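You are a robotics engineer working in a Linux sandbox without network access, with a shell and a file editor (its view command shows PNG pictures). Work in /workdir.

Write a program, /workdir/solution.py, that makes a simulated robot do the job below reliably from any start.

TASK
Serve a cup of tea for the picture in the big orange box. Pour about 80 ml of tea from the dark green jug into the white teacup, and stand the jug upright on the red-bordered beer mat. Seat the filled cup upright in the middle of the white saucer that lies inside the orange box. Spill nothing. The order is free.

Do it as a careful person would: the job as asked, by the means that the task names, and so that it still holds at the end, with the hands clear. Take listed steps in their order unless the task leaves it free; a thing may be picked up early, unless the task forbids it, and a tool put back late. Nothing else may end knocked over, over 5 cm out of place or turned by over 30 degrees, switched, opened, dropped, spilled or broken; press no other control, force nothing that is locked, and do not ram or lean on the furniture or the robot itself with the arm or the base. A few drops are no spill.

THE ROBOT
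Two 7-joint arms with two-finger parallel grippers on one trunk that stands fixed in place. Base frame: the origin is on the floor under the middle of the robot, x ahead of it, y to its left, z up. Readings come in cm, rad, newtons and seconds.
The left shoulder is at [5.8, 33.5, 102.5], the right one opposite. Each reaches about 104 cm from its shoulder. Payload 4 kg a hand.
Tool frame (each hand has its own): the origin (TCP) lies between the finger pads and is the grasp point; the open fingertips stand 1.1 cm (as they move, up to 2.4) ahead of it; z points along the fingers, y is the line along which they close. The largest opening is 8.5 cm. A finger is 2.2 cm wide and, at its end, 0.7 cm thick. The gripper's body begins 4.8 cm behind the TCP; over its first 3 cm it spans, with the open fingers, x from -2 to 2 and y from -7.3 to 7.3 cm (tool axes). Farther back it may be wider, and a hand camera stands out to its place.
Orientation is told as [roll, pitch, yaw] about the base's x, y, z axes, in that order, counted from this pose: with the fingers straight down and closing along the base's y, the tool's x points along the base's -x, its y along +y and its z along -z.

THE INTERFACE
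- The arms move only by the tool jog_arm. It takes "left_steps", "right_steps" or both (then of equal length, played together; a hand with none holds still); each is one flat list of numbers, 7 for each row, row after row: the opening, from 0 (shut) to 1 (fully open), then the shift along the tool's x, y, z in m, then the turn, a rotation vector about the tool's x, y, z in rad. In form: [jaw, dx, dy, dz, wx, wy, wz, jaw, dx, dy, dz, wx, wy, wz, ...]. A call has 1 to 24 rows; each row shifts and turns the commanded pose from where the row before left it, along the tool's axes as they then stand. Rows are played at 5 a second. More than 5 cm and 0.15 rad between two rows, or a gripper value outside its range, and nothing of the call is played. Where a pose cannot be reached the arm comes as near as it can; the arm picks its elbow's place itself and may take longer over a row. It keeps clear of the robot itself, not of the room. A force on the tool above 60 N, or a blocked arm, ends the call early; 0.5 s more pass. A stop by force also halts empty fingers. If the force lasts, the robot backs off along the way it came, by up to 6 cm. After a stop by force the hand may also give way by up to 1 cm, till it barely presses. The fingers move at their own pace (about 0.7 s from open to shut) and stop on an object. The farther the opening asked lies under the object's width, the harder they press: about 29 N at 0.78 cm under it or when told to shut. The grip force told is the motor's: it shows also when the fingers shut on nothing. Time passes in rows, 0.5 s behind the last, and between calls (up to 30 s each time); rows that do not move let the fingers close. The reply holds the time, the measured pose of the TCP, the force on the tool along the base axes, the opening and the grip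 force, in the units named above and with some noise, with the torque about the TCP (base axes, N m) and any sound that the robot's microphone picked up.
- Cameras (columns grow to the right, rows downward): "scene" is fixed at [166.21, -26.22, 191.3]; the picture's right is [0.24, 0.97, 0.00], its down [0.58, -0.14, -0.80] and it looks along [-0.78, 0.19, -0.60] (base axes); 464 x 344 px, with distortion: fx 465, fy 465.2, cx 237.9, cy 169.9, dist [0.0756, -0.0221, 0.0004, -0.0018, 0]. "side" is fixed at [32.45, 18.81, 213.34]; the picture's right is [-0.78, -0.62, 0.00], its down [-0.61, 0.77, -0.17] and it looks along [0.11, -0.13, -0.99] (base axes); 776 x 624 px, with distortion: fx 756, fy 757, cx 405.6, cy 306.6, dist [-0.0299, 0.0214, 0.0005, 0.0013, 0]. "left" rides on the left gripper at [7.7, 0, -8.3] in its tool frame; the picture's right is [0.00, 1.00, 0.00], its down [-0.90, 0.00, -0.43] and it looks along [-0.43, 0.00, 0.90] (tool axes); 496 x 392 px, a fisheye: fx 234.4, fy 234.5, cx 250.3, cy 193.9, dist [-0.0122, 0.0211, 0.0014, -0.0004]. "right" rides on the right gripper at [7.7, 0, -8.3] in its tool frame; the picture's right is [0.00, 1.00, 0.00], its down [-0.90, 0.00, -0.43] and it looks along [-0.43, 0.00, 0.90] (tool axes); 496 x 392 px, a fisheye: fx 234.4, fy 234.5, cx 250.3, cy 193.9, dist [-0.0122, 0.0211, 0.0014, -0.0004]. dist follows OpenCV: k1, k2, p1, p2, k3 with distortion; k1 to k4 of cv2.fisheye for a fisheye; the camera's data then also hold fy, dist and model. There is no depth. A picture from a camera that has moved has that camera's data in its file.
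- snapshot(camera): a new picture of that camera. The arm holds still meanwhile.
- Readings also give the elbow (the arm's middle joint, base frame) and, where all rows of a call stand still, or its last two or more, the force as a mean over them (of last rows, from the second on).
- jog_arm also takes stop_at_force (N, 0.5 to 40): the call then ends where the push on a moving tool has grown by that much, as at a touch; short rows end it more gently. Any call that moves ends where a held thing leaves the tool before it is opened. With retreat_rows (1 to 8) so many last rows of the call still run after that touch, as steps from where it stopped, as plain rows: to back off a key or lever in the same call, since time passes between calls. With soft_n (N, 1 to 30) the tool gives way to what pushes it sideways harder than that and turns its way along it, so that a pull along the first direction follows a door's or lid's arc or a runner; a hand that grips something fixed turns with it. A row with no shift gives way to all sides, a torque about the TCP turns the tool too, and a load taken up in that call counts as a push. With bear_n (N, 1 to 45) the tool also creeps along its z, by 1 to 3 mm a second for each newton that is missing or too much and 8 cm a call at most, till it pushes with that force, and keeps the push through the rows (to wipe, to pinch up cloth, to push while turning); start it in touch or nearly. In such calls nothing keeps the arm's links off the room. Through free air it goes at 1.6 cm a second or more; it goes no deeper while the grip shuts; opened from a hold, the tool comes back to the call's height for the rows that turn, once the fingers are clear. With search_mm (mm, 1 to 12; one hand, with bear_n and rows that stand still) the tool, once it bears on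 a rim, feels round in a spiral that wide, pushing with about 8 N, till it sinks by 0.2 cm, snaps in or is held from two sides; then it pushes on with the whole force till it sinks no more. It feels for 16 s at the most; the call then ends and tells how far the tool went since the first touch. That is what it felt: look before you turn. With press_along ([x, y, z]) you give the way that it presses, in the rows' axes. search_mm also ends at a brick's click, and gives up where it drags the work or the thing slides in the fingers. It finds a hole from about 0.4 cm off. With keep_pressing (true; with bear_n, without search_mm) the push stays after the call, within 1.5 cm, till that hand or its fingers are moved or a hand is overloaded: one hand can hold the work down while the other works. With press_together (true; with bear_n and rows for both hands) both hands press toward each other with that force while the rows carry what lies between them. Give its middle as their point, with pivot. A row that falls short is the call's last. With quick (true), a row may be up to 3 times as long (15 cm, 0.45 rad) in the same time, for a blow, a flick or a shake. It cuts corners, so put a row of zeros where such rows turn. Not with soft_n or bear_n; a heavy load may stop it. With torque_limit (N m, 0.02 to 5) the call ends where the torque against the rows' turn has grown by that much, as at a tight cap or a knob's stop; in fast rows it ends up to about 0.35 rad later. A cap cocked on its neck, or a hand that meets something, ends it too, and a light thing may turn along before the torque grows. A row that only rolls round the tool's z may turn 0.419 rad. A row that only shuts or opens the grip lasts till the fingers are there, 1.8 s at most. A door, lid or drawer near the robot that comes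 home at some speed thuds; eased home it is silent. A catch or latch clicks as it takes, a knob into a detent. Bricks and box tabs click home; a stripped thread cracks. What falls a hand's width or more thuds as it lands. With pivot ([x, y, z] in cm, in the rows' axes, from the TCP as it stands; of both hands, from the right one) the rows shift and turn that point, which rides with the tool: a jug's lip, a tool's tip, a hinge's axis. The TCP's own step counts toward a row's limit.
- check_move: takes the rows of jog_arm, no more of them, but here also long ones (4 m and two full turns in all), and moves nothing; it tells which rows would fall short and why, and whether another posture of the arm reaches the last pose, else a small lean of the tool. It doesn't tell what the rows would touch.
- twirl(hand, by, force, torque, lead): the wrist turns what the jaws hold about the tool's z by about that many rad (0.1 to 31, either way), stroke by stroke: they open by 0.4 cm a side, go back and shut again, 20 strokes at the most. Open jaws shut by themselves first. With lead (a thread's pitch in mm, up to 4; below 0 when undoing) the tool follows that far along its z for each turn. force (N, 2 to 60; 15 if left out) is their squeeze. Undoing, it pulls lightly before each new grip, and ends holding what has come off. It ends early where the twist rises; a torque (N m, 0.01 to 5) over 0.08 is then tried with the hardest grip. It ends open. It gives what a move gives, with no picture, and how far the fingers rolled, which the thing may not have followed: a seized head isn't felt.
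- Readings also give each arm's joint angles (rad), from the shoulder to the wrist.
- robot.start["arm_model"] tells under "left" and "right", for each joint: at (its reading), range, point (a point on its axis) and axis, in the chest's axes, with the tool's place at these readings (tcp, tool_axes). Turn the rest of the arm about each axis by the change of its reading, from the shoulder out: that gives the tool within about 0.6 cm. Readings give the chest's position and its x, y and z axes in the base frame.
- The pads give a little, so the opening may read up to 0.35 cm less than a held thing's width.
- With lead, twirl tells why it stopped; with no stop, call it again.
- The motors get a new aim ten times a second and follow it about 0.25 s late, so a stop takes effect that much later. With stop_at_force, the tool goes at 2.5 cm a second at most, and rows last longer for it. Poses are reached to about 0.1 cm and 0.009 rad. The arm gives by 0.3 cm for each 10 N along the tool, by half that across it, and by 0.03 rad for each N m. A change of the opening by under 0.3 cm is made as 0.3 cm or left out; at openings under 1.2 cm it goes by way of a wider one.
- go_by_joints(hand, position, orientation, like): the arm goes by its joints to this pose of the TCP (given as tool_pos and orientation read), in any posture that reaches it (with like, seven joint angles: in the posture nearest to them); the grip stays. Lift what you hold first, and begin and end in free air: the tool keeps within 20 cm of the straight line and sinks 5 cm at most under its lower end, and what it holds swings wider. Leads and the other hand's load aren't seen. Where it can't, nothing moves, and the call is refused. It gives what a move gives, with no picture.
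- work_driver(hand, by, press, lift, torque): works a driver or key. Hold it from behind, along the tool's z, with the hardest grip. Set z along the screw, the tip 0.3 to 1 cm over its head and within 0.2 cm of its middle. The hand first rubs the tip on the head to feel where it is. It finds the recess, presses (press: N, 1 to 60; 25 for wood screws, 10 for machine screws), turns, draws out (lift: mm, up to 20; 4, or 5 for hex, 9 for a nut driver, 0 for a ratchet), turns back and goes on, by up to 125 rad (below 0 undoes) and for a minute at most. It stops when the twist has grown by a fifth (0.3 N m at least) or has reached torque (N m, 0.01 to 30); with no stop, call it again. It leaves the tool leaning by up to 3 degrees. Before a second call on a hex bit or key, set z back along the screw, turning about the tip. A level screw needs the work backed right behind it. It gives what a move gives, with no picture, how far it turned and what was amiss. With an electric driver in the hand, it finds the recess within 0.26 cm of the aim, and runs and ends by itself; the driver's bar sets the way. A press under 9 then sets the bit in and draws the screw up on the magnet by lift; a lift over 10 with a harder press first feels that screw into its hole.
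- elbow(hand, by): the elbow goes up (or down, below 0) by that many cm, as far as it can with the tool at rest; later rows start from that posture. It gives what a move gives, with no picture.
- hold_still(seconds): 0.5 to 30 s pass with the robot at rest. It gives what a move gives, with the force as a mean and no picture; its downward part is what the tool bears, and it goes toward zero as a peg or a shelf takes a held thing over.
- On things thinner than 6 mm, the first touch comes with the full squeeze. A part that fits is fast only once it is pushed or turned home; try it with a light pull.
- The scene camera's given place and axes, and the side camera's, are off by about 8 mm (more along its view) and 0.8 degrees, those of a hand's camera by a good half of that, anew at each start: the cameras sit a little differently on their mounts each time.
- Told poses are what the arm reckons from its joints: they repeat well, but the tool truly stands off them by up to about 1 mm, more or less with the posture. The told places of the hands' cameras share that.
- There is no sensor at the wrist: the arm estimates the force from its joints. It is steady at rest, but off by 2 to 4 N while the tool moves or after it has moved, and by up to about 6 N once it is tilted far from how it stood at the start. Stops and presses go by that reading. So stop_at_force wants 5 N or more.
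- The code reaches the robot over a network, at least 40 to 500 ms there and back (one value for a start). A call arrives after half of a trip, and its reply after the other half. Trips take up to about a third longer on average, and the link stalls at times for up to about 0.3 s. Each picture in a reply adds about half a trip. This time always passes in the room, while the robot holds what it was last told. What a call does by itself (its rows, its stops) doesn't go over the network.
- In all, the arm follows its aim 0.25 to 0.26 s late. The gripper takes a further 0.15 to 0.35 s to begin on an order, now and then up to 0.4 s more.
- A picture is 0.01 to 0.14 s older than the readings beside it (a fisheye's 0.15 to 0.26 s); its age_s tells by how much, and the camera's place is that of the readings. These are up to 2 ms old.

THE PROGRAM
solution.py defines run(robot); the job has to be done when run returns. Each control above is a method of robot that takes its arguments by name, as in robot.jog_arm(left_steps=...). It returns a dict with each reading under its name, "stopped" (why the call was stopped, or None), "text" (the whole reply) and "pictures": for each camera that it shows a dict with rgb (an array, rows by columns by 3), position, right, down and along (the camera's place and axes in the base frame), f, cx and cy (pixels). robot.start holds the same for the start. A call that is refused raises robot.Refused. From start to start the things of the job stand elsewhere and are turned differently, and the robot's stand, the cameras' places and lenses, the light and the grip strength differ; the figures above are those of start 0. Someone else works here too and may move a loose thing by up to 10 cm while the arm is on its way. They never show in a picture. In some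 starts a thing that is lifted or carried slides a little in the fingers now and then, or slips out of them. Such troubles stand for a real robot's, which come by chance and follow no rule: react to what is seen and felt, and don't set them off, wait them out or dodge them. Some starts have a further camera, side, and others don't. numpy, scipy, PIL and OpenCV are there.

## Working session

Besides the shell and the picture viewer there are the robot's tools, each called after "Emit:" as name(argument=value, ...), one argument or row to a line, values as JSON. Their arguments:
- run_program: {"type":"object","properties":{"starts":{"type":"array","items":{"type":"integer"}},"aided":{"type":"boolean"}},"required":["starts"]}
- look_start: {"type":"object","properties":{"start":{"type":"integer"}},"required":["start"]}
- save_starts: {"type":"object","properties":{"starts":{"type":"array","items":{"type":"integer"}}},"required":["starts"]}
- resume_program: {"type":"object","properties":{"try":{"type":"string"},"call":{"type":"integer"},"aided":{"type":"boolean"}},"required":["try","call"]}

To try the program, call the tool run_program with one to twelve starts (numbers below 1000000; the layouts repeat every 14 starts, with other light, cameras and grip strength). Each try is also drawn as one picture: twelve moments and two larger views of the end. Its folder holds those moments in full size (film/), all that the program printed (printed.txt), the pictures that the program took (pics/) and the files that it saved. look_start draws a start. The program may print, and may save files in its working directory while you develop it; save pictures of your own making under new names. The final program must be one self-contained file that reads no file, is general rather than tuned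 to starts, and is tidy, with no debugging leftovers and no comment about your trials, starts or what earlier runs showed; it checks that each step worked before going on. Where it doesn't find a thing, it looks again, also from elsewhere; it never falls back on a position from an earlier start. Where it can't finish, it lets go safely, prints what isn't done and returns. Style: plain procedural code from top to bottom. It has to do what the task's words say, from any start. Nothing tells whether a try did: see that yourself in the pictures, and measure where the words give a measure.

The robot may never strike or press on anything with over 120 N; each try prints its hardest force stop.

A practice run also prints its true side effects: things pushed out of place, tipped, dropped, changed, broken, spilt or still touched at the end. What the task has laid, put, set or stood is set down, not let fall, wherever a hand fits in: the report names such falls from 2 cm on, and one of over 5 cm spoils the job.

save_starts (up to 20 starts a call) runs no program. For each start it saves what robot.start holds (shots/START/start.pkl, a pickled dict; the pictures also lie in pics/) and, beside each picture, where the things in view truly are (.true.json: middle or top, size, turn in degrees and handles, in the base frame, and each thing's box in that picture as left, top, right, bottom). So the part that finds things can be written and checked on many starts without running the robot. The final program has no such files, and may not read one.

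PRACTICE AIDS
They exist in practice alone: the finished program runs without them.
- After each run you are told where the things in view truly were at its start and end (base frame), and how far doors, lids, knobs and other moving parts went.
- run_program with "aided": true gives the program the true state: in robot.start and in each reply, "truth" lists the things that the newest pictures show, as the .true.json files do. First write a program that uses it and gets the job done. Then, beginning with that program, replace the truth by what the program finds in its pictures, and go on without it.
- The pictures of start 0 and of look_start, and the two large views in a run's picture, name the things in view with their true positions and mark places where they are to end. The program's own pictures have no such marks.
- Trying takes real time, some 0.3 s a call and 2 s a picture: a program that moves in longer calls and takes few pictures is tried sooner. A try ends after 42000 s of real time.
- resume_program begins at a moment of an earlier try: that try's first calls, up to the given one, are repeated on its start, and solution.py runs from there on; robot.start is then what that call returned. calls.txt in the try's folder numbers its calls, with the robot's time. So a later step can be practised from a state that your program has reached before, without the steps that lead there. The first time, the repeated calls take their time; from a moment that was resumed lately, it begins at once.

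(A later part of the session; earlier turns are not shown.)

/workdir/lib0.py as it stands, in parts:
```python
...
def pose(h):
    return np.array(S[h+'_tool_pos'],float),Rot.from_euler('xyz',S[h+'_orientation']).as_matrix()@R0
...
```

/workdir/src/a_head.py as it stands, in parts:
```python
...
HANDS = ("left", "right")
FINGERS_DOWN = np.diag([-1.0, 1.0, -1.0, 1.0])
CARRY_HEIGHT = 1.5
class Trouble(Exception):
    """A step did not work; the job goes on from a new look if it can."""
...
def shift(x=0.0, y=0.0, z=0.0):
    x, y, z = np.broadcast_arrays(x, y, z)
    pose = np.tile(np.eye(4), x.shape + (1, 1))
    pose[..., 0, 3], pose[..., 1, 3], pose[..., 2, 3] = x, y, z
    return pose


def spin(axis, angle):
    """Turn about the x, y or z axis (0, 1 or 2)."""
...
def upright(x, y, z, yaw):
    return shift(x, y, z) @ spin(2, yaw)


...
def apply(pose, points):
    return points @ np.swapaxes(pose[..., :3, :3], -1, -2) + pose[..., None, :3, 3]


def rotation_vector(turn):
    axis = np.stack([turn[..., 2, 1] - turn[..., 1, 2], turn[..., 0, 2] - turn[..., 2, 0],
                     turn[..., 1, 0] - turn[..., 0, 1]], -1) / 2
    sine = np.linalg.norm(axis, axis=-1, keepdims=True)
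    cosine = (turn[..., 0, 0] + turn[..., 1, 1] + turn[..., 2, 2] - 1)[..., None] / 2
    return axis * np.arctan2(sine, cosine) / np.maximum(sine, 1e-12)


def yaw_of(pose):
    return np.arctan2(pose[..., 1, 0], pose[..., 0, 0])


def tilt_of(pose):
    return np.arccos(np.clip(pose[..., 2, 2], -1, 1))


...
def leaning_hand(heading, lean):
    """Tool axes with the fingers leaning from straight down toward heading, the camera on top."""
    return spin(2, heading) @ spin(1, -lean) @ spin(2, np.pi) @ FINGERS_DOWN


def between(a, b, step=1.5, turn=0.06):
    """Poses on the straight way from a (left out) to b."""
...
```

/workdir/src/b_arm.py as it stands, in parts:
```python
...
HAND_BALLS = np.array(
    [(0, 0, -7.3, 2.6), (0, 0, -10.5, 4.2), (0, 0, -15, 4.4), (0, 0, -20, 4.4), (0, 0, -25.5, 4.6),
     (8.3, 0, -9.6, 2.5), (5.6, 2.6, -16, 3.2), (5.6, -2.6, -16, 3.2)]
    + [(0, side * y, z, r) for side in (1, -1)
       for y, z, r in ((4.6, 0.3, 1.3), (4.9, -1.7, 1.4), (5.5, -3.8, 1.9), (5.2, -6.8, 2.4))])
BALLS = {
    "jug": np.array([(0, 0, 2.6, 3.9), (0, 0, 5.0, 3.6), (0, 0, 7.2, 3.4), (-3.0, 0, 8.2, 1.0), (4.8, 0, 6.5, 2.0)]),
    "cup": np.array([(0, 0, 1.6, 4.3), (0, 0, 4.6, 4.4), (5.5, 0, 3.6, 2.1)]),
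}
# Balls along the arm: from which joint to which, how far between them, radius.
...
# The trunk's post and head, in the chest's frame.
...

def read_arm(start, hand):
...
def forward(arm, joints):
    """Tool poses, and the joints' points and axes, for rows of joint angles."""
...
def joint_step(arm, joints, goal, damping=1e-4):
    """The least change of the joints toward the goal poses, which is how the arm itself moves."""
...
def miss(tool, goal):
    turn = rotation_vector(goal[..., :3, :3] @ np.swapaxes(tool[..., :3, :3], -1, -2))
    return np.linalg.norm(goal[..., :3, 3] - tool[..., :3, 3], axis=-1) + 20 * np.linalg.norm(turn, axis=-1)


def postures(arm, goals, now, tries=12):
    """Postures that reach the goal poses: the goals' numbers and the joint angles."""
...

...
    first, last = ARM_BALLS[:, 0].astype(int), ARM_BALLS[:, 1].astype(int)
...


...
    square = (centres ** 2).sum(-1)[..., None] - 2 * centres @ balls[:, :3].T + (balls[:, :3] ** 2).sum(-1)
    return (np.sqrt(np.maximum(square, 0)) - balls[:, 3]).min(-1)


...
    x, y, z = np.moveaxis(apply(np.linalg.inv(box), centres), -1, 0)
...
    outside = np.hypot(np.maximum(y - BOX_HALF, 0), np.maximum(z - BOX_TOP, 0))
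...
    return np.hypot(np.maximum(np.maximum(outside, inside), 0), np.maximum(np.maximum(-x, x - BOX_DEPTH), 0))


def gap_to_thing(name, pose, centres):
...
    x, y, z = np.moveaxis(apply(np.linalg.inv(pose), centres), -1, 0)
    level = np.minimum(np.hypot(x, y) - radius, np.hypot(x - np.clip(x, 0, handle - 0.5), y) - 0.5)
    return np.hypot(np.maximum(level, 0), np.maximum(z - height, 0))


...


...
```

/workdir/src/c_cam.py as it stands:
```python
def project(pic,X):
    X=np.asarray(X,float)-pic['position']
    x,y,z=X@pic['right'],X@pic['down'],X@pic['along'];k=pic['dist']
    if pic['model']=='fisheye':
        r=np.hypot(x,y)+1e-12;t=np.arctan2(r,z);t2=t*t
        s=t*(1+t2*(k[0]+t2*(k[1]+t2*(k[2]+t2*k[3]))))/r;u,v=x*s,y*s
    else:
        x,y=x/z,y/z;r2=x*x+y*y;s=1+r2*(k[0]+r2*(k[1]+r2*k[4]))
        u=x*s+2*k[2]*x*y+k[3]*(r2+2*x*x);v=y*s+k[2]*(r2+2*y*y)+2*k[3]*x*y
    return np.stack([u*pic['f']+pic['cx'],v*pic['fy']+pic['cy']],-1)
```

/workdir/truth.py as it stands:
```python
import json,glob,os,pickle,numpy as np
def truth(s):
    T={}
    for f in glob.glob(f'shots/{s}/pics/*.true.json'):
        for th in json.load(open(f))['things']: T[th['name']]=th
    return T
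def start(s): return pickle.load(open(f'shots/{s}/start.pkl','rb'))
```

View /workdir/my/a.png

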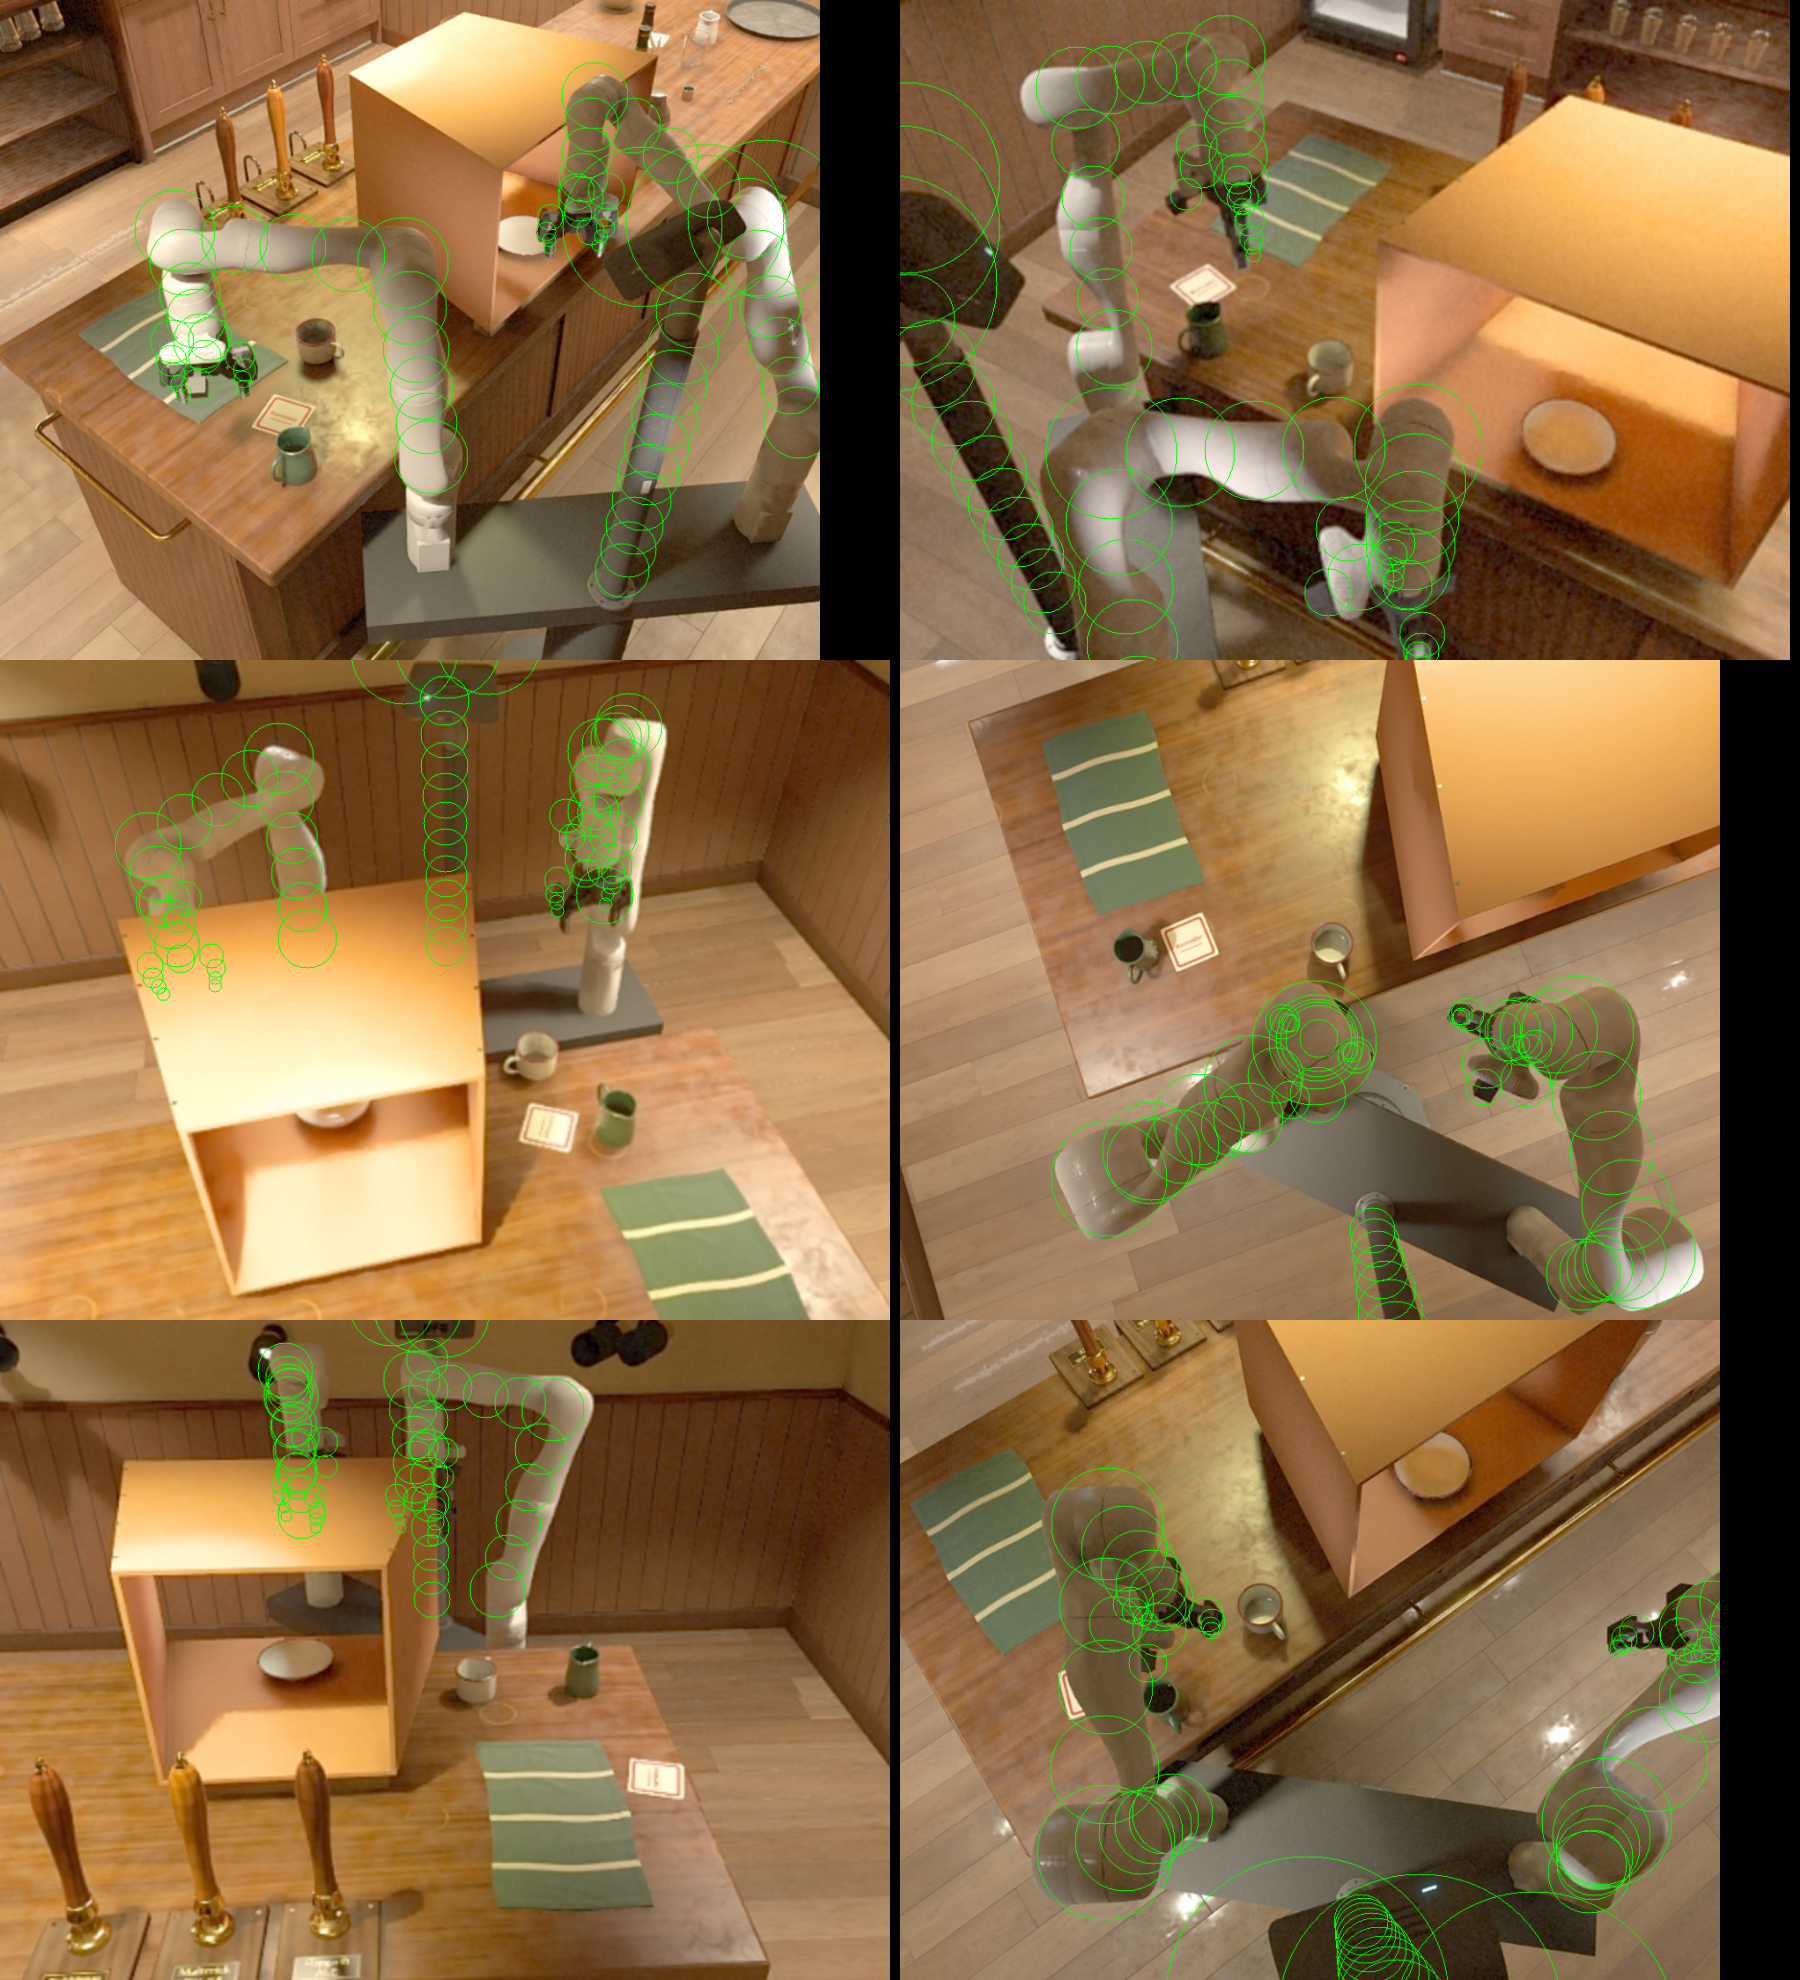

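```bash
cd /workdir; python3 - <<'E'
import re
s=open('src/b_arm.py').read()
s=s.replace('''ARM_BALLS = np.array([(1, 3, 0.0, 6.5), (1, 3, 0.2, 5.2), (1, 3, 0.4, 5.2), (1, 3, 0.6, 5.2), (1, 3, 0.8, 5.5),
                      (1, 3, 1.0, 6.5), (3, 5, 0.25, 5.2), (3, 5, 0.5, 4.6), (3, 5, 0.75, 4.6), (3, 5, 1.0, 5.5)])''','''ARM_BALLS = np.array([(1, 3, 0.0, 6.8), (1, 3, 0.2, 6.4), (1, 3, 0.4, 6.0), (1, 3, 0.6, 6.2), (1, 3, 0.8, 6.6),
                      (1, 3, 1.0, 7.0), (3, 5, 0.25, 5.6), (3, 5, 0.5, 4.8), (3, 5, 0.75, 5.0), (3, 5, 1.0, 5.8)])''')
s=s.replace('''TRUNK_BALLS = np.array([(-8, 0, z, 5.0) for z in range(-20, 50, 7)]
                       + [(-5, y, 55, 10.0) for y in (-8, 0, 8)])''','''TRUNK_BALLS = np.array([(-8, 0, z, 5.0) for z in range(-10, 42, 8)] + [(-7, y, 46, 8.0) for y in (-4, 4)])''')
s=s[:s.index('def arm_balls')]+'''def link_centres(points):
    first, last = ARM_BALLS[:, 0].astype(int), ARM_BALLS[:, 1].astype(int)
    return points[:, first] + (points[:, last] - points[:, first]) * ARM_BALLS[:, 2, None]


def gap_to_balls(balls, centres):
    square = (centres ** 2).sum(-1)[..., None] - 2 * centres @ balls[:, :3].T + (balls[:, :3] ** 2).sum(-1)
    return (np.sqrt(np.maximum(square, 0)) - balls[:, 3]).min(-1)


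def gap_to_box(box, centres, walls_only=False):
    x, y, z = np.moveaxis(apply(np.linalg.inv(box), centres), -1, 0)
    y, z = np.abs(y), BOX_TOP / 2 if walls_only else z
    outside = np.hypot(np.maximum(y - BOX_HALF, 0), np.maximum(z - BOX_TOP, 0))
    inside = np.minimum(BOX_HALF - BOX_WALL - y, np.minimum(BOX_TOP - BOX_WALL - z, z - BOX_FLOOR + 1.5))
    return np.hypot(np.maximum(np.maximum(outside, inside), 0), np.maximum(np.maximum(-x, x - BOX_DEPTH), 0))


def gap_to_thing(name, pose, centres):
    radius, height, handle = {"jug": (JUG_RADIUS + 0.2, JUG_HEIGHT, 6.7), "cup": (CUP_RADIUS, CUP_HEIGHT, 7.4),
                              "saucer": (SAUCER_RADIUS, SAUCER_HEIGHT, 1.0)}[name]
    x, y, z = np.moveaxis(apply(np.linalg.inv(pose), centres), -1, 0)
    level = np.minimum(np.hypot(x, y) - radius, np.hypot(x - np.clip(x, 0, handle - 0.5), y) - 0.5)
    return np.hypot(np.maximum(level, 0), np.maximum(z - height, 0))


def rest_of_robot(world, hand):
    """Balls that cover the trunk, and the other arm unless that is going to make way."""
    other = HANDS[1 - HANDS.index(hand)]
    tool, points, _ = forward(world["arms"][other], world["joints"][other][None])
    links = np.c_[link_centres(points)[0], ARM_BALLS[:, 3]]
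    if world.get("other_makes_way"):
        return np.r_[world["arms"][hand]["trunk"], links[:3]]
    return np.r_[world["arms"][hand]["trunk"], links, np.c_[apply(tool[0], HAND_BALLS[:, :3]), HAND_BALLS[:, 3]]]


def hand_room(world, tool, touching=None, held=None):
    """Spare room (good above 0) round the hand, and round the thing `touching` if it is held at those poses."""
    centres, radii = apply(tool, HAND_BALLS[:, :3]), HAND_BALLS[:, 3]
    room = np.minimum(gap_to_box(world["box"], centres) - radii - 2.0, 4 * (centres[..., 2] - radii - COUNTER_Z - 0.6))
    others = [name for name in ("jug", "cup", "saucer") if name != touching and name in world]
    for name in others:
        room = np.minimum(room, 4 * (gap_to_thing(name, world[name], centres) - radii - 0.7))
    room = room.min(-1)
    if held is not None:
        centres, radii = apply(held, BALLS[touching][:, :3]), BALLS[touching][:, 3]
        room = np.minimum(room, 3 * (gap_to_box(world["box"], centres, True) - radii - 1.5).min(-1))
        for name in set(others) - {"saucer"}:
            gap = (gap_to_thing(name, world[name], centres) - radii).min(-1)
            room = np.minimum(room, np.where(tilt_of(held) > 0.1, 20 * gap, 5 * (gap - 0.8)))
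    return room


def arm_room(world, hand, joints):
    """Spare room (good above 0) round the arm's links and in its joints' ranges; also the tool poses."""
    arm = world["arms"][hand]
    tool, points, _ = forward(arm, joints)
    links, radii = link_centres(points)[:, 1:], ARM_BALLS[1:, 3]
    room = np.minimum(gap_to_box(world["box"], links) - 2.5, links[..., 2] - COUNTER_Z - 4)
    for name in ("jug", "cup"):
        if name in world:
            room = np.minimum(room, gap_to_thing(name, world[name], links[:, 5:]).min(1, keepdims=True) - 2)
    fingers = apply(tool, HAND_BALLS[:, :3])
    robot = rest_of_robot(world, hand)
    room = (np.minimum(room, gap_to_balls(robot, links) - 4) - radii).min(1)
    room = np.minimum(room, (gap_to_balls(robot, fingers) - HAND_BALLS[:, 3] - 4).min(1))
    for own in (points[:, 0], points[:, 1], (points[:, 1] + points[:, 2]) / 2, points[:, 2]):
        room = np.minimum(room, (np.linalg.norm(fingers - own[:, None], axis=2) - HAND_BALLS[:, 3] - 9).min(1))
    return np.minimum(room, 20 * (np.minimum(joints - arm["low"], arm["high"] - joints).min(1) - 0.04)), tool


'''
open('src/b_arm.py','w').write(s)
E
cat > src/c_plan.py <<'E'
# ---------------------------------------------------------------- planning
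# A station of a carried thing is (x, y, z, yaw, tip): where its foot would stand if it were not
# tipped, and how far it is tipped about the jug's lip. Plans are a dict of arrays, a row for each.

STAND_OFF = 10.0
PLENTY = 4.0
# The lip while pouring: at each tip, how far it is short of the cup's middle and over its rim.
POUR_TIP = np.radians([0, 15, 30, 50, 70, 100])
POUR_SHORT = [5.6, 3.6, 2.0, 1.6, 1.5, 1.5]
POUR_OVER = [3.85, 4.3, 4.0, 2.9, 2.2, 2.0]


def station_of(pose):
    return np.array([*pose[:3, 3], yaw_of(pose), 0.0])


def pose_at(station):
    x, y, z, yaw, tip = np.moveaxis(station, -1, 0)
    return upright(x, y, z, yaw) @ shift(*JUG_LIP) @ spin(1, -tip) @ shift(*-JUG_LIP)


def stations(x, y, z, yaw, tip=0.0):
    return np.stack(np.broadcast_arrays(x, y, z, yaw, tip), -1)


def pour_station(cup, yaw, tip):
    back = np.interp(tip, POUR_TIP, POUR_SHORT) - JUG_LIP[0]
    height = cup[2, 3] + CUP_HEIGHT + np.interp(tip, POUR_TIP, POUR_OVER) - JUG_LIP[2]
    return stations(cup[0, 3] + back * np.cos(yaw), cup[1, 3] + back * np.sin(yaw), height, yaw, tip)


def grasps(name, use):
    """Tool poses in the thing's frame, and what each costs. The fingers keep off handle and spout."""
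    if name == "cup":
        leans = (48, 58) if use == "serve" else (15, 32, 48, 58)
        choices = [(heading, lean, 3.9, 0.3 + 0.008 * lean, 0.0) for lean in leans for heading in range(-180, 180, 15)
                   if abs(heading) <= 75 or abs(heading) >= 135]
    else:
        choices = [(180 + off, lean, 7.0, 0.02 * lean - 0.3, abs(off) / 40 + abs(lean - 36) / 20)
                   for lean in (26, 33, 40) for off in (-30, -15, 0, 15, 30)]
        if use != "pour":
            choices += [(180 + off, 10, 7.0, 0.0, 0.5) for off in (-30, 0, 30)]
            choices += [(off, lean, 6.6 - lean / 40, 0.4, 0.5) for lean in (10, 30, 50, 65) for off in range(-45, 46, 15)]
    heading, lean, height, back, cost = np.transpose(choices)
    return shift(z=height) @ leaning_hand(np.radians(heading), np.radians(lean)) @ shift(z=-back), cost


def rows_of(plans, rows):
    return {key: value[rows] for key, value in plans.items()}


def merit(plans):
    return plans["room"] - plans["cost"]


def best_of(plans, count):
    """The best plans, but no more than a few of those that differ only in the arm's posture."""
    plans = rows_of(plans, np.argsort(-merit(plans)))
    kind = np.c_[plans["grasp"][:, :3, 2], plans["way"][:, -1]].round(2)
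    seen, rank = {}, []
    for key in map(tuple, kind):
        seen[key] = seen.get(key, 0) + 1
        rank.append(seen[key])
    return rows_of(plans, np.argsort(np.array(rank) * 1.0 - merit(plans))[:count])


def follow(world, hand, plans, tools, touching, held=False):
    """Move each plan's arm through its row of tool poses; keep the plans that have room all the way."""
    things = tools @ np.linalg.inv(plans["grasp"])[:, None] if held else None
    plans = dict(plans, room=np.minimum(plans["room"], hand_room(world, tools, touching, things).min(1)),
                 row=np.arange(len(tools)))
    for step in range(tools.shape[1]):
        plans = rows_of(plans, plans["room"] > 0)
        goal, joints = tools[plans["row"], step], plans["joints"]
        for _ in range(2):
            joints = joints + joint_step(world["arms"][hand], joints, goal)
        room, tool = arm_room(world, hand, joints)
        jump = np.abs(joints - plans["joints"]).max(1)
        plans["room"] = np.minimum(np.minimum(plans["room"], room), np.minimum(12 - 20 * jump, 10 - 20 * miss(tool, goal)))
        plans["joints"] = joints
    del plans["row"]
    return rows_of(plans, plans["room"] > 0)


def spread(way, step=3.0, turn=0.16):
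    """Stations in small steps along rows of ways, the first station left out."""
    parts = []
    for k in range(way.shape[1] - 1):
        leg = way[:, k + 1] - way[:, k]
        size = np.maximum(np.linalg.norm(leg[:, :3], axis=1) / step, np.abs(leg[:, 3:]).max(1) / turn)
        count = int(np.ceil(size.max(initial=1)))
        parts.append(way[:, k, None] + leg[:, None] * (np.arange(1, count + 1) / count)[:, None])
    return np.concatenate(parts, 1)


def carry_on(world, hand, name, plans, way):
    """Lengthen each plan by its row of further stations."""
    tools = pose_at(spread(np.concatenate([plans["way"][:, -1:], way], 1))) @ plans["grasp"][:, None]
    return follow(world, hand, dict(plans, way=np.concatenate([plans["way"], way], 1)), tools, name, True)


def carry_low(world, hand, name, plans, goal):
    """Lengthen each plan by a level way to its goal station, round whatever stands between."""
    here = plans["way"][:, -1]
    across = (goal - here)[:, [1, 0]] * [1, -1]
    across /= np.linalg.norm(across, axis=1, keepdims=True) + 1e-6
    best, via = np.full(len(here), -np.inf), (here + goal) / 2
    for aside in (0, 6, -6, 12, -12, 19, -19):
        rows = np.flatnonzero(best < PLENTY - abs(aside) / 6)
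        trial = (here + goal)[rows] / 2 + np.pad(aside * across[rows], ((0, 0), (0, 3)))
        things = pose_at(spread(np.stack([here[rows], trial, goal[rows]], 1), 4.0, 0.4))
        room = hand_room(world, things @ plans["grasp"][rows, None], name, things).min(1)
        off_counter = np.maximum(-apply(np.linalg.inv(world["box"]), trial[:, :3])[:, 0], 0)
        score = np.minimum(room, PLENTY) - abs(aside) / 6 - off_counter / 3 - 100 * (room < 0)
        via[rows[score > best[rows]]] = trial[score > best[rows]]
        best[rows] = np.maximum(best[rows], score)
    length = np.linalg.norm((via - here)[:, :2], axis=1) + np.linalg.norm((goal - via)[:, :2], axis=1)
    plans = dict(plans, cost=plans["cost"] + length / 60 + np.abs(goal - here)[:, 3] / 4)
    return carry_on(world, hand, name, rows_of(plans, best > -50), np.stack([via, goal], 1)[best > -50])


def with_turns(plans, step=0.3):
    """Each plan once for every yaw that the thing may be turned to, and those yaws."""
    turns = np.arange(-12, 13) * step
    plans = rows_of(plans, np.repeat(np.arange(len(plans["room"])), len(turns)))
    return plans, plans["way"][:, -1, 3] + np.resize(turns, len(plans["room"]))


def backing_off(tools, distance=STAND_OFF):
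    return tools[:, None] @ shift(z=-np.linspace(0, distance, 5)[1:])


def plan_pick(world, hand, name, use):
    """Ways to take the thing and lift it a little; "first" is the posture at the stand-off."""
    choices, cost = grasps(name, use)
    tools = world[name] @ choices
    which, joints = postures(world["arms"][hand], tools, world["joints"][hand])
    plans = {"grasp": choices[which], "cost": cost[which], "joints": joints, "taking": joints,
             "room": np.full(len(which), PLENTY), "way": np.tile(station_of(world[name]), (len(which), 1, 1))}
    plans = follow(world, hand, plans, backing_off(tools[which]), name)
    plans["first"], plans["joints"] = plans["joints"], plans.pop("taking")
    plans["cost"] = plans["cost"] + np.abs(plans["first"] - world["joints"][hand]).max(1) / 8
    return carry_on(world, hand, name, plans, plans["way"] + [0, 0, CARRY_HEIGHT, 0, 0])


def plan_from_hand(world, hand, name, grasp):
    """The one plan that begins with the thing as it is held now."""
    here = station_of(world["tool"][hand] @ np.linalg.inv(grasp))
    return {"grasp": grasp[None], "cost": np.zeros(1), "joints": world["joints"][hand][None],
            "room": np.full(1, PLENTY), "way": here[None, None]}


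def plan_pour(world, hand, plans, tip):
    """Go on to the cup, tip the jug that far over it, and right it again."""
    plans, yaw = with_turns(plans)
    plans = best_of(carry_low(world, hand, "jug", plans, pour_station(world["cup"], yaw, 0.0)), 400)
    tips = np.r_[POUR_TIP[1:][POUR_TIP[1:] < tip], tip]
    plans["righted"] = plans["joints"]
    plans = carry_on(world, hand, "jug", plans, pour_station(world["cup"], plans["way"][:, -1, 3, None], tips))
    plans["joints"], plans["way"] = plans.pop("righted"), plans["way"][:, :-len(tips)]
    return plans


def plan_release(world, hand, name, plans, z):
    """Go on down to that height, let go and back off."""
    down = plans["way"][:, -1:].copy()
    down[..., 2] = z
    plans = carry_on(world, hand, name, plans, down)
    return follow(world, hand, plans, backing_off(pose_at(plans["way"][:, -1]) @ plans["grasp"]), name)


def plan_put(world, hand, name, plans, place):
    """Go on to a place (x, y, z) on the counter and stand the thing there, turned any way."""
    plans, yaw = with_turns(plans)
    plans = carry_low(world, hand, name, plans, stations(place[0], place[1], place[2] + CARRY_HEIGHT, yaw))
    return plan_release(world, hand, name, plans, place[2])


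def plan_serve(world, hand, plans):
    """Go on round the box's front edge and seat the cup in the saucer, the hand pointing into the box."""
    box, seat = world["box"], world["saucer"][:3, 3]
    plans, yaw = with_turns(plans, 0.26)
    inward = (np.linalg.inv(box) @ spin(2, yaw) @ plans["grasp"])[:, :2, 2]
    fits = np.abs(np.arctan2(inward[:, 1], inward[:, 0])) < 1.0
    plans, yaw = rows_of(plans, fits), yaw[fits]
    here = apply(np.linalg.inv(box), plans["way"][:, -1, :3])
    high = seat[2] + SAUCER_HEIGHT + CARRY_HEIGHT
    outside = here[:, 1].max(initial=0) > BOX_HALF
    corners = [(1.0, BOX_HALF + 11), (-7.8, BOX_HALF + 4), (-7.8, BOX_HALF - 5), (-1.0, BOX_HALF - 14)]
    corners = apply(box, np.c_[corners, np.zeros(4)])[:, :2]
    if outside:
        plans = carry_low(world, hand, "cup", plans, stations(*corners[0], COUNTER_Z + CARRY_HEIGHT, yaw))
        plans = carry_on(world, hand, "cup", plans, stations(*corners.T, high, plans["way"][:, -1, 3, None]))
    else:
        plans = carry_on(world, hand, "cup", plans, stations(*plans["way"][:, -1, :2].T, high, yaw)[:, None])
    plans = carry_on(world, hand, "cup", plans, stations(*seat[:2], high, plans["way"][:, -1, 3, None]))
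    return plan_release(world, hand, "cup", plans, seat[2] + SAUCER_WELL)


def choose(plans):
    """The best of the plans, or None."""
    return rows_of(plans, np.argmax(merit(plans))) if len(plans["room"]) else None


def joint_route(world, hand, goal):
    """Postures through which the empty hand gets to the goal posture in straight lines of its joints."""
    arm, start = world["arms"][hand], world["joints"][hand]

    def room_at(joints):
        room, tool = arm_room(world, hand, joints)
        return np.minimum(room, hand_room(world, tool) / 2 - 1.0)

    def is_clear(a, b):
        part = np.linspace(0, 1, int(np.abs(b - a).max() / 0.025) + 2)[:, None]
        joints = a + (b - a) * part
        needed = np.minimum(0.5, np.min([room - 0.3 + 5 * np.abs(joints - end).max(1) for end, room in ends], 0))
        return (room_at(joints) >= needed).all()

    ends = [(end, room_at(end[None])[0]) for end in (start, goal)]
    if is_clear(start, goal):
        return [goal]
    chance = np.random.default_rng(0)
    for count in (300, 1200):
        nodes = start + (goal - start) * chance.uniform(-0.1, 1.1, (count, 1)).clip(0, 1)
        nodes = np.clip(nodes + chance.normal(size=(count, 7)) * chance.uniform(0.1, 0.9, (count, 1)),
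                        arm["low"] + 0.15, arm["high"] - 0.15)
        nodes = np.r_[[start, goal], nodes[room_at(nodes) > 1.0][:count // 3]]
        lengths = np.linalg.norm((nodes[:, None] - nodes) * [1.5, 1.5, 1, 1, 0.7, 0.7, 0.5], axis=2) ** 1.2 + 0.3
        clear = set()
        for _ in range(count * 2):
            before = dijkstra(lengths, indices=1, return_predecessors=True)[1]
            route = [0]
            while route[-1] > 1 or len(route) == 1:
                route.append(before[route[-1]])
            if route[-1] < 0:
                break
            for a, b in zip(route, route[1:]):
                if (a, b) not in clear and not is_clear(nodes[a], nodes[b]):
                    lengths[a, b] = lengths[b, a] = 0
                    break
                clear.add((a, b))
            else:
                return list(nodes[route[1:]])
    return None


E
cat > devlib.py <<'E'
import time,pickle,sys
from truth import *
np.set_printoptions(precision=2,suppress=True,linewidth=200)
def true_things(T):
    w={}
    for n,k,o in (('water jug','jug',1.5),('teacup','cup',1.7),('beer mat','mat',0),('saucer','saucer',0)):
        if n not in T: continue
        t=T[n];a=np.radians(t['yaw']);w[k]=upright(t['centre'][0]-o*np.cos(a),t['centre'][1]-o*np.sin(a),t['foot_top_z'][0],a)
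    if 'viewing box' in T:
        t=T['viewing box'];w['box']=upright(*t['centre'][:2],94,np.radians(t['yaw']+90))@shift(-22.5)
    elif 'saucer' in T:
        t=T['saucer'];w['box']=upright(*t['centre'][:2],94,np.radians(t['yaw']+90))@shift(-11.5)
    return w
def true_world(s):
    d=start(s);w=true_things(truth(s))
    w['arms']={h:read_arm(d,h) for h in HANDS};w['joints']={h:np.array(d[h+'_joint angles']) for h in HANDS}
    return w
LAY=[0,1,3,4,5,6,7,8,9,10,11,12,13]
E
cat > p1.py <<'E'
for f in ('src/a_head','src/b_arm','src/c_plan','devlib'): exec(open(f'{f}.py').read())
for s in LAY:
    w=true_world(s);w['other_makes_way']=True
    for h in HANDS:
        t=time.time();out=[]
        P=plan_pick(w,h,'jug','pour');out.append(len(P['room']))
        P=plan_pour(w,h,best_of(P,50),np.radians(80));out.append(len(P['room']));b=choose(P);out.append(b and round(b['room'],1))
        P=plan_put(w,h,'jug',best_of(P,40),w['mat'][:3,3]+[0,0,.2]);out.append(len(P['room']));b=choose(P);out.append(b and round(b['room'],1))
        t1=time.time()-t;t=time.time()
        w2=dict(w,jug=w['mat'])
        P=plan_pick(w2,h,'cup','serve');o2=[len(P['room'])]
        P=plan_serve(w2,h,best_of(P,80));b=choose(P);o2+=[len(P['room']),b and round(b['room'],1)]
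        print(s,h,'pour',*out,'%.1fs'%t1,'| serve',*o2,'%.1fs'%(time.time()-t))
E
python3 p1.py
```

```text
0 left pour 48 0 None 0 None 0.6s | serve 135 55 1.7 0.4s
0 right pour 0 0 None 0 None 0.0s | serve 98 215 1.8 0.4s
1 left pour 45 21 2.6 180 2.6 0.8s | serve 131 0 None 0.3s
1 right pour 0 0 None 0 None 0.0s | serve 20 0 None 0.1s
3 left pour 56 63 2.7 435 2.9 1.1s | serve 135 29 1.9 0.3s
3 right pour 0 0 None 0 None 0.1s | serve 50 116 1.9 0.2s
4 left pour 80 5 1.7 0 None 0.7s | serve 93 0 None 0.2s
4 right pour 14 1 0.4 4 0.4 0.2s | serve 56 0 None 0.2s
5 left pour 172 51 3.2 88 3.0 1.1s | serve 144 23 0.6 0.4s
5 right pour 0 0 None 0 None 0.0s | serve 85 185 1.8 0.4s
6 left pour 146 75 3.2 433 3.2 1.2s | serve 106 27 1.8 0.3s
6 right pour 0 0 None 0 None 0.0s | serve 43 103 1.8 0.2s
7 left pour 174 22 2.7 164 2.7 0.9s | serve 154 5 0.0 0.3s
7 right pour 0 0 None 0 None 0.0s | serve 52 36 1.3 0.2s
8 left pour 133 46 2.5 376 2.5 1.0s | serve 56 3 0.3 0.2s
8 right pour 0 0 None 0 None 0.0s | serve 36 38 1.5 0.1s
9 left pour 128 0 None 0 None 0.5s | serve 39 0 None 0.2s
9 right pour 0 0 None 0 None 0.0s | serve 0 0 None 0.0s
10 left pour 175 0 None 0 None 0.6s | serve 115 9 1.0 0.3s
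10 right pour 0 0 None 0 None 0.0s | serve 62 4 0.9 0.2s
11 left pour 140 24 3.0 152 2.5 0.9s | serve 131 4 0.1 0.3s
11 right pour 37 0 None 0 None 0.4s | serve 15 7 0.1 0.1s
12 left pour 136 79 3.3 405 3.3 1.2s | serve 73 3 1.0 0.3s
12 right pour 0 0 None 0 None 0.0s | serve 29 20 1.7 0.1s
13 left pour 0 0 None 0 None 0.1s | serve 123 0 None 0.3s
13 right pour 62 2 0.4 8 0.4 0.7s | serve 64 0 None 0.3s
```

```bash
cd /workdir
rm src/c_cam.py; cat > src/d_move.py <<'E'
# ---------------------------------------------------------------- moving

OPEN, SHUT = 1.0, 0.0


def take_in(world, reply):
    """Note the readings of a reply."""
    for hand in HANDS:
        if hand + "_tool_pos" in reply:
            tool = shift(*reply[hand + "_tool_pos"])
            tool[:3, :3] = Rotation.from_euler("xyz", reply[hand + "_orientation"]).as_matrix()
            world["tool"][hand] = tool @ FINGERS_DOWN
            world["joints"][hand] = np.array(reply[hand + "_joint angles"])
            world["width"][hand] = reply[hand + "_width"]
    return reply


def play(robot, world, hand, poses, **options):
    """Move the tool through the poses, a row for each. Returns why it was stopped, or None."""
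    for first in range(0, len(poses), 24):
        rows, last = [], world["tool"][hand]
        for pose in poses[first:first + 24]:
            step = np.linalg.inv(last) @ pose
            rows += [world["jaw"][hand], *(step[:3, 3] / 100), *rotation_vector(step)]
            last = pose
        reply = take_in(world, robot.jog_arm(**{hand + "_steps": [float(x) for x in rows]}, **options))
        if reply["stopped"]:
            return reply["stopped"]
        if miss(world["tool"][hand], last) > 2.0:
            raise Trouble(f"the {hand} hand fell short of its aim")
    return None


def glide(robot, world, hand, poses, step=1.5, turn=0.06, **options):
    """Move the tool in straight lines through the poses, if the arm has room for that."""
    rows, last = [], world["tool"][hand]
    for pose in poses:
        rows += list(between(last, pose, step, turn))
        last = pose
    stopped = play(robot, world, hand, rows, **options)
    if stopped:
        raise Trouble(f"the {hand} hand was stopped: {stopped}")


def set_jaw(robot, world, hand, opening):
    world["jaw"][hand] = opening
    play(robot, world, hand, [world["tool"][hand]] * 5)


def travel(robot, world, hand, goal):
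    """Bring the empty hand to a posture, by its joints."""
    route = joint_route(world, hand, goal)
    if route is None:
        raise Trouble(f"no clear way for the {hand} arm")
    for end in route:
        begin = world["joints"][hand]
        count = int(np.ceil(np.abs(end - begin).max() / 0.7))
        for k in range(1, count + 1):
            joints = begin + (end - begin) * k / count
            tool = forward(world["arms"][hand], joints[None])[0][0]
            angles = Rotation.from_matrix((tool @ FINGERS_DOWN)[:3, :3]).as_euler("xyz")
            reply = take_in(world, robot.go_by_joints(hand=hand, position=tool[:3, 3].tolist(),
                                                      orientation=angles.tolist(), like=joints.tolist()))
            if reply["stopped"] or np.abs(world["joints"][hand] - joints).max() > 0.2:
                raise Trouble(f"the {hand} arm did not reach its posture")


def park(robot, world, hand):
    """Fold the arm and swing it away from the counter, the trunk and the other arm."""
    arm, now = world["arms"][hand], world["joints"][hand]
    joints = np.array([(swing, -0.15, 0.0, 1.5, 0.0, 1.75, np.clip(now[6], -2.5, 2.5)) for swing in np.linspace(-2.9, 2.9, 59)])
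    room, tool = arm_room(world, hand, joints)
    behind = -apply(np.linalg.inv(world["box"]), tool[:, :3, 3])[:, 0]
    outward = tool[:, 1, 3] * np.sign(arm["points"][0, 1])
    score = behind + 0.8 * outward - 100 * (np.minimum(room, hand_room(world, tool)) < 2)
    if np.abs(joints[score.argmax()] - now)[:6].max() > 0.2:
        travel(robot, world, hand, joints[score.argmax()])


E
cat > devrun.py <<'E'
import pickle
np.set_printoptions(precision=2,suppress=True,linewidth=200)
LOG=[];TRUE={}
class Spy:
    def __init__(s,robot): s.r=robot;s.start=robot.start;s.Refused=robot.Refused;s.tag='';s.note('start',{},robot.start)
    def note(s,n,k,r):
        LOG.append((n,s.tag,k,r))
        for t in r.get('truth') or []: TRUE[t['name']]=t
        extra=[l for l in r['text'].split('\n') if not l.startswith(('left_','right_','chest','time','left joints allow','right joints allow'))]
        if n!='snapshot' and (extra or r['stopped']): print('   [%s %s]'%(n,r.get('time_s')),r['stopped'],extra)
    def __getattr__(s,n):
        def f(**k):
            r=getattr(s.r,n)(**k);s.note(n,k,r);return r
        return f
def dump(): pickle.dump(LOG,open('log.pkl','wb'))
def true_things(T):
    w={}
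    for n,k,o in (('water jug','jug',1.5),('teacup','cup',1.7),('beer mat','mat',0),('saucer','saucer',0)):
        if n not in T: continue
        t=T[n];a=np.radians(t['yaw']);w[k]=upright(t['centre'][0]-o*np.cos(a),t['centre'][1]-o*np.sin(a),t['foot_top_z'][0],a)
    if 'viewing box' in T:
        t=T['viewing box'];w['box']=upright(*t['centre'][:2],94,np.radians(t['yaw']+90))@shift(-22.5)
    elif 'saucer' in T:
        t=T['saucer'];w['box']=upright(*t['centre'][:2],94,np.radians(t['yaw']+90))@shift(-11.5)
    return w
E
cat > e3.py <<'E'
def run(robot):
    robot=Spy(robot)
    w={'arms':{h:read_arm(robot.start,h) for h in HANDS},'joints':{},'tool':{},'width':{},'jaw':dict.fromkeys(HANDS,OPEN)}
    take_in(w,robot.start);w.update(true_things(TRUE))
    def snap(c,tag):
        robot.tag=tag;r=robot.snapshot(camera=c);robot.tag=''
        print(tag,r['time_s'],'w',w['width'][h],'F',r.get(h+'_contact_force'),r.get(h+'_grasp_force'),[(t['name'],t['centre'],t['yaw'],t['tilt'],{k:v for k,v in t.items() if k not in ('name','centre','yaw','tilt','size','box','handles')}) for t in r['truth'] if t['name'] in ('water jug','teacup')])
    def pick(name,b):
        travel(robot,w,h,b['first']);print('q err',w['joints'][h]-b['first'])
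        snap(h,name+' standoff')
        w.update(true_things(TRUE))
        g=w[name]@b['grasp']
        glide(robot,w,h,[g@shift(z=-4.5)]);snap(h,name+' near')
        glide(robot,w,h,[g],step=0.5,stop_at_force=8);snap(h,name+' at')
        set_jaw(robot,w,h,SHUT);snap(h,name+' gripped')
        glide(robot,w,h,[shift(z=CARRY_HEIGHT)@g],step=0.5);snap(h,name+' lifted')
    def along(way,grasp):
        glide(robot,w,h,pose_at(spread(way[None],1.4,0.055)[0])@grasp,step=2,turn=0.1)
    def put(name,st,grasp):
        g=pose_at(st)@grasp
        snap(h,name+' above')
        glide(robot,w,h,[shift(z=0.7)@g])
        print('down',play(robot,w,h,between(w['tool'][h],shift(z=-0.8)@g,0.1),stop_at_force=6),w['tool'][h][2,3]-g[2,3]);snap(h,name+' down')
        set_jaw(robot,w,h,OPEN);snap(h,name+' open')
        glide(robot,w,h,[w['tool'][h]@shift(z=-STAND_OFF)],step=1);snap(h,name+' released')
    try:
        h='left'
        park(robot,w,'right')
        P=plan_pick(w,h,'jug','pour');P=plan_pour(w,h,best_of(P,50),np.radians(85));b=choose(plan_put(w,h,'jug',best_of(P,40),w['mat'][:3,3]+[0,0,.2]))
        print(b)
        pick('jug',b)
        along(b['way'][1:4],b['grasp']);snap(h,'beside')
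        yaw=b['way'][3,3];last=0
        for tip in (15,30,40,45,50,54,58,62,66,70):
            ts=np.radians(np.linspace(last,tip,int((tip-last)/(2 if tip<=30 else 0.8))+2)[1:]);last=tip
            play(robot,w,h,pose_at(pour_station(w['cup'],yaw,ts))@b['grasp']);snap(h,'tip %d'%tip)
            if tip>=45: take_in(w,robot.hold_still(seconds=2));snap(h,'tip %d later'%tip)
        snap('scene','scene');snap('side','side')
        play(robot,w,h,pose_at(pour_station(w['cup'],yaw,np.radians(np.linspace(70,0,24))))@b['grasp']);snap(h,'righted')
        along(b['way'][3:-1],b['grasp']);put('jug',b['way'][-1],b['grasp'])
        w.update(true_things(TRUE))
        park(robot,w,'left');h='right'
        b=choose(plan_serve(w,h,best_of(plan_pick(w,h,'cup','serve'),80)));print(b)
        pick('cup',b)
        along(b['way'][1:-2],b['grasp']);snap(h,'mouth')
        along(b['way'][-3:-1],b['grasp']);put('cup',b['way'][-1],b['grasp'])
    finally: dump()
E
cat src/a_head.py src/b_arm.py src/c_plan.py src/d_move.py devrun.py e3.py > solution.py
```

```text
(no output)
```

Emit:
run_program(
  starts=[6],
  aided=true,
)

```text
start 6: the program crashed; ended at 8 s after 4 calls; force stops 0; side effects: none; picture: runs/005_start6/film.png
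truly, at the start (base frame, cm): water jug middle [24.2, 66.9, 98.3], turned -153.0 degrees; teacup middle [41.8, 32.3, 97.1], turned -135.0 degrees; beer mat middle [31.8, 60.2, 94.1], turned -42.0 degrees; saucer middle [74.7, 5.9, 101.6], turned -45.0 degrees
truly, at the end (base frame, cm): water jug middle [24.2, 66.9, 98.3], turned -153.0 degrees; teacup middle [41.8, 32.3, 97.1], turned -135.0 degrees; beer mat middle [31.8, 60.2, 94.1], turned -42.0 degrees; saucer middle [74.7, 5.9, 101.6], turned -45.0 degrees
Traceback (most recent call last):
  File "solution.py", line 641, in run
    park(robot,w,'right')
    ~~~~^^^^^^^^^^^^^^^^^
  File "solution.py", line 586, in park
    travel(robot, world, hand, joints[score.argmax()])
    ~~~~~~^^^^^^^^^^^^^^^^^^^^^^^^^^^^^^^^^^^^^^^^^^^^
  File "solution.py", line 574, in travel
    raise Trouble(f"the {hand} arm did not reach its posture")
<run_path>.Trouble: the right arm did not reach its posture
```

```bash
cd /workdir; python3 -c "
import pickle,numpy as np
np.set_printoptions(precision=3,suppress=True,linewidth=200)
for n,t,k,r in pickle.load(open('runs/005_start6/log.pkl','rb')):
    print(n,r['time_s'],np.array(k.get('like',0)),np.array(r['right_joint angles']),np.array(k.get('position',0)),r['right_tool_pos'],np.array(k.get('orientation',0)),r['right_orientation'])
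"
```

```text
start 0.0 0 [ 0.904  0.501  0.08   0.646 -0.042  1.993  2.286] 0 [37.34, 4.67, 121.38] 0 [0.002, -0.002, -0.003]
go_by_joints 2.2 [ 0.391  0.369  0.027  0.808 -0.008  1.909  2.303] [ 0.384  0.37   0.021  0.803 -0.01   1.913  2.307] [ 48.723 -16.022 122.857] [48.74, -16.09, 122.92] [ 0.04  -0.039 -0.471] [0.042, -0.035, -0.468]
go_by_joints 4.2 [-0.123  0.237 -0.026  0.97   0.025  1.825  2.319] [-0.136  0.237 -0.045  0.972  0.031  1.824  2.313] [ 48.347 -37.88  123.802] [48.31, -37.93, 123.79] [ 0.069 -0.087 -0.931] [0.068, -0.087, -0.934]
go_by_joints 6.3 [-0.636  0.105 -0.079  1.132  0.059  1.741  2.336] [-0.59   0.101 -0.021  1.136  0.049  1.738  2.346] [ 38.168 -55.199 124.131] [38.13, -55.22, 124.17] [ 0.086 -0.148 -1.385] [0.087, -0.148, -1.384]
go_by_joints 8.1 [-1.06   0.017 -0.014  1.257  0.033  1.742  2.326] [-0.84   0.009  0.215  1.265  0.026  1.74   2.334] [ 22.618 -63.397 123.009] [22.57, -63.4, 123.07] [ 0.07  -0.108 -1.873] [0.073, -0.108, -1.873]
```

```bash
cd /workdir; cat > e4.py <<'E'
def run(robot):
    robot=Spy(robot)
    w={'arms':{h:read_arm(robot.start,h) for h in HANDS},'joints':{},'tool':{},'width':{},'jaw':dict.fromkeys(HANDS,OPEN)}
    take_in(w,robot.start);w.update(true_things(TRUE));h='left';arm=w['arms'][h]
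    def go(j):
        tool=forward(arm,j[None])[0][0];q0=w['joints'][h];t=LOG[-1][3]['time_s']
        try:
            r=take_in(w,robot.go_by_joints(hand=h,position=tool[:3,3].tolist(),orientation=Rotation.from_matrix((tool@FINGERS_DOWN)[:3,:3]).as_euler('xyz').tolist(),like=j.tolist()))
            print('want',j,'step',np.abs(j-q0).max().round(2),'err',w['joints'][h]-j,'dt %.1f'%(r['time_s']-t))
        except robot.Refused as e: print('refused',e)
    def null(q,a):
        goal=forward(arm,q[None])[0];q=q.copy()
        for i in range(20):
            d=np.array([0,0,1.,0,0,0,0])*0.01;x=q+d;x=x+joint_step(arm,x[None],goal,1e-8)[0];n=(x-q)/np.linalg.norm(x-q)
            q=q+n*a/20;q=q+joint_step(arm,q[None],goal)[0]
        return q
    try:
        go(np.array([-0.5,0.4,0,1.2,0,1.2,0.]))
        for a in (0.15,0.3,0.6,-0.3,-0.6,-1.0,0.5,0.1,-0.2):
            go(null(w['joints'][h],a))
        for j in ([-0.9,0.3,0.5,1.3,-0.4,1.2,0.5],[-0.3,0.5,-0.6,1.1,0.6,1.4,-1],[-0.5,0.4,0,1.2,2.6,-1.2,0.],[-0.9,0.3,0.3,1.2,0,1.3,0],[-1.2,0.1,0.3,1.2,0,1.3,0],[-1.5,0.0,0.3,1.3,0,1.5,0],[-0.9,0.5,0.3,1.2,0,1.3,0]):
            go(np.array(j));go(np.array(j))
        for by in (-2,-3,2,10,-5):
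            r=take_in(w,robot.elbow(hand=h,by=by));print(by,w['joints'][h],r['left_elbow'],r['time_s'])
    finally: dump()
E
cat src/a_head.py src/b_arm.py src/c_plan.py src/d_move.py devrun.py e4.py > solution.py
```

```text
(no output)
```

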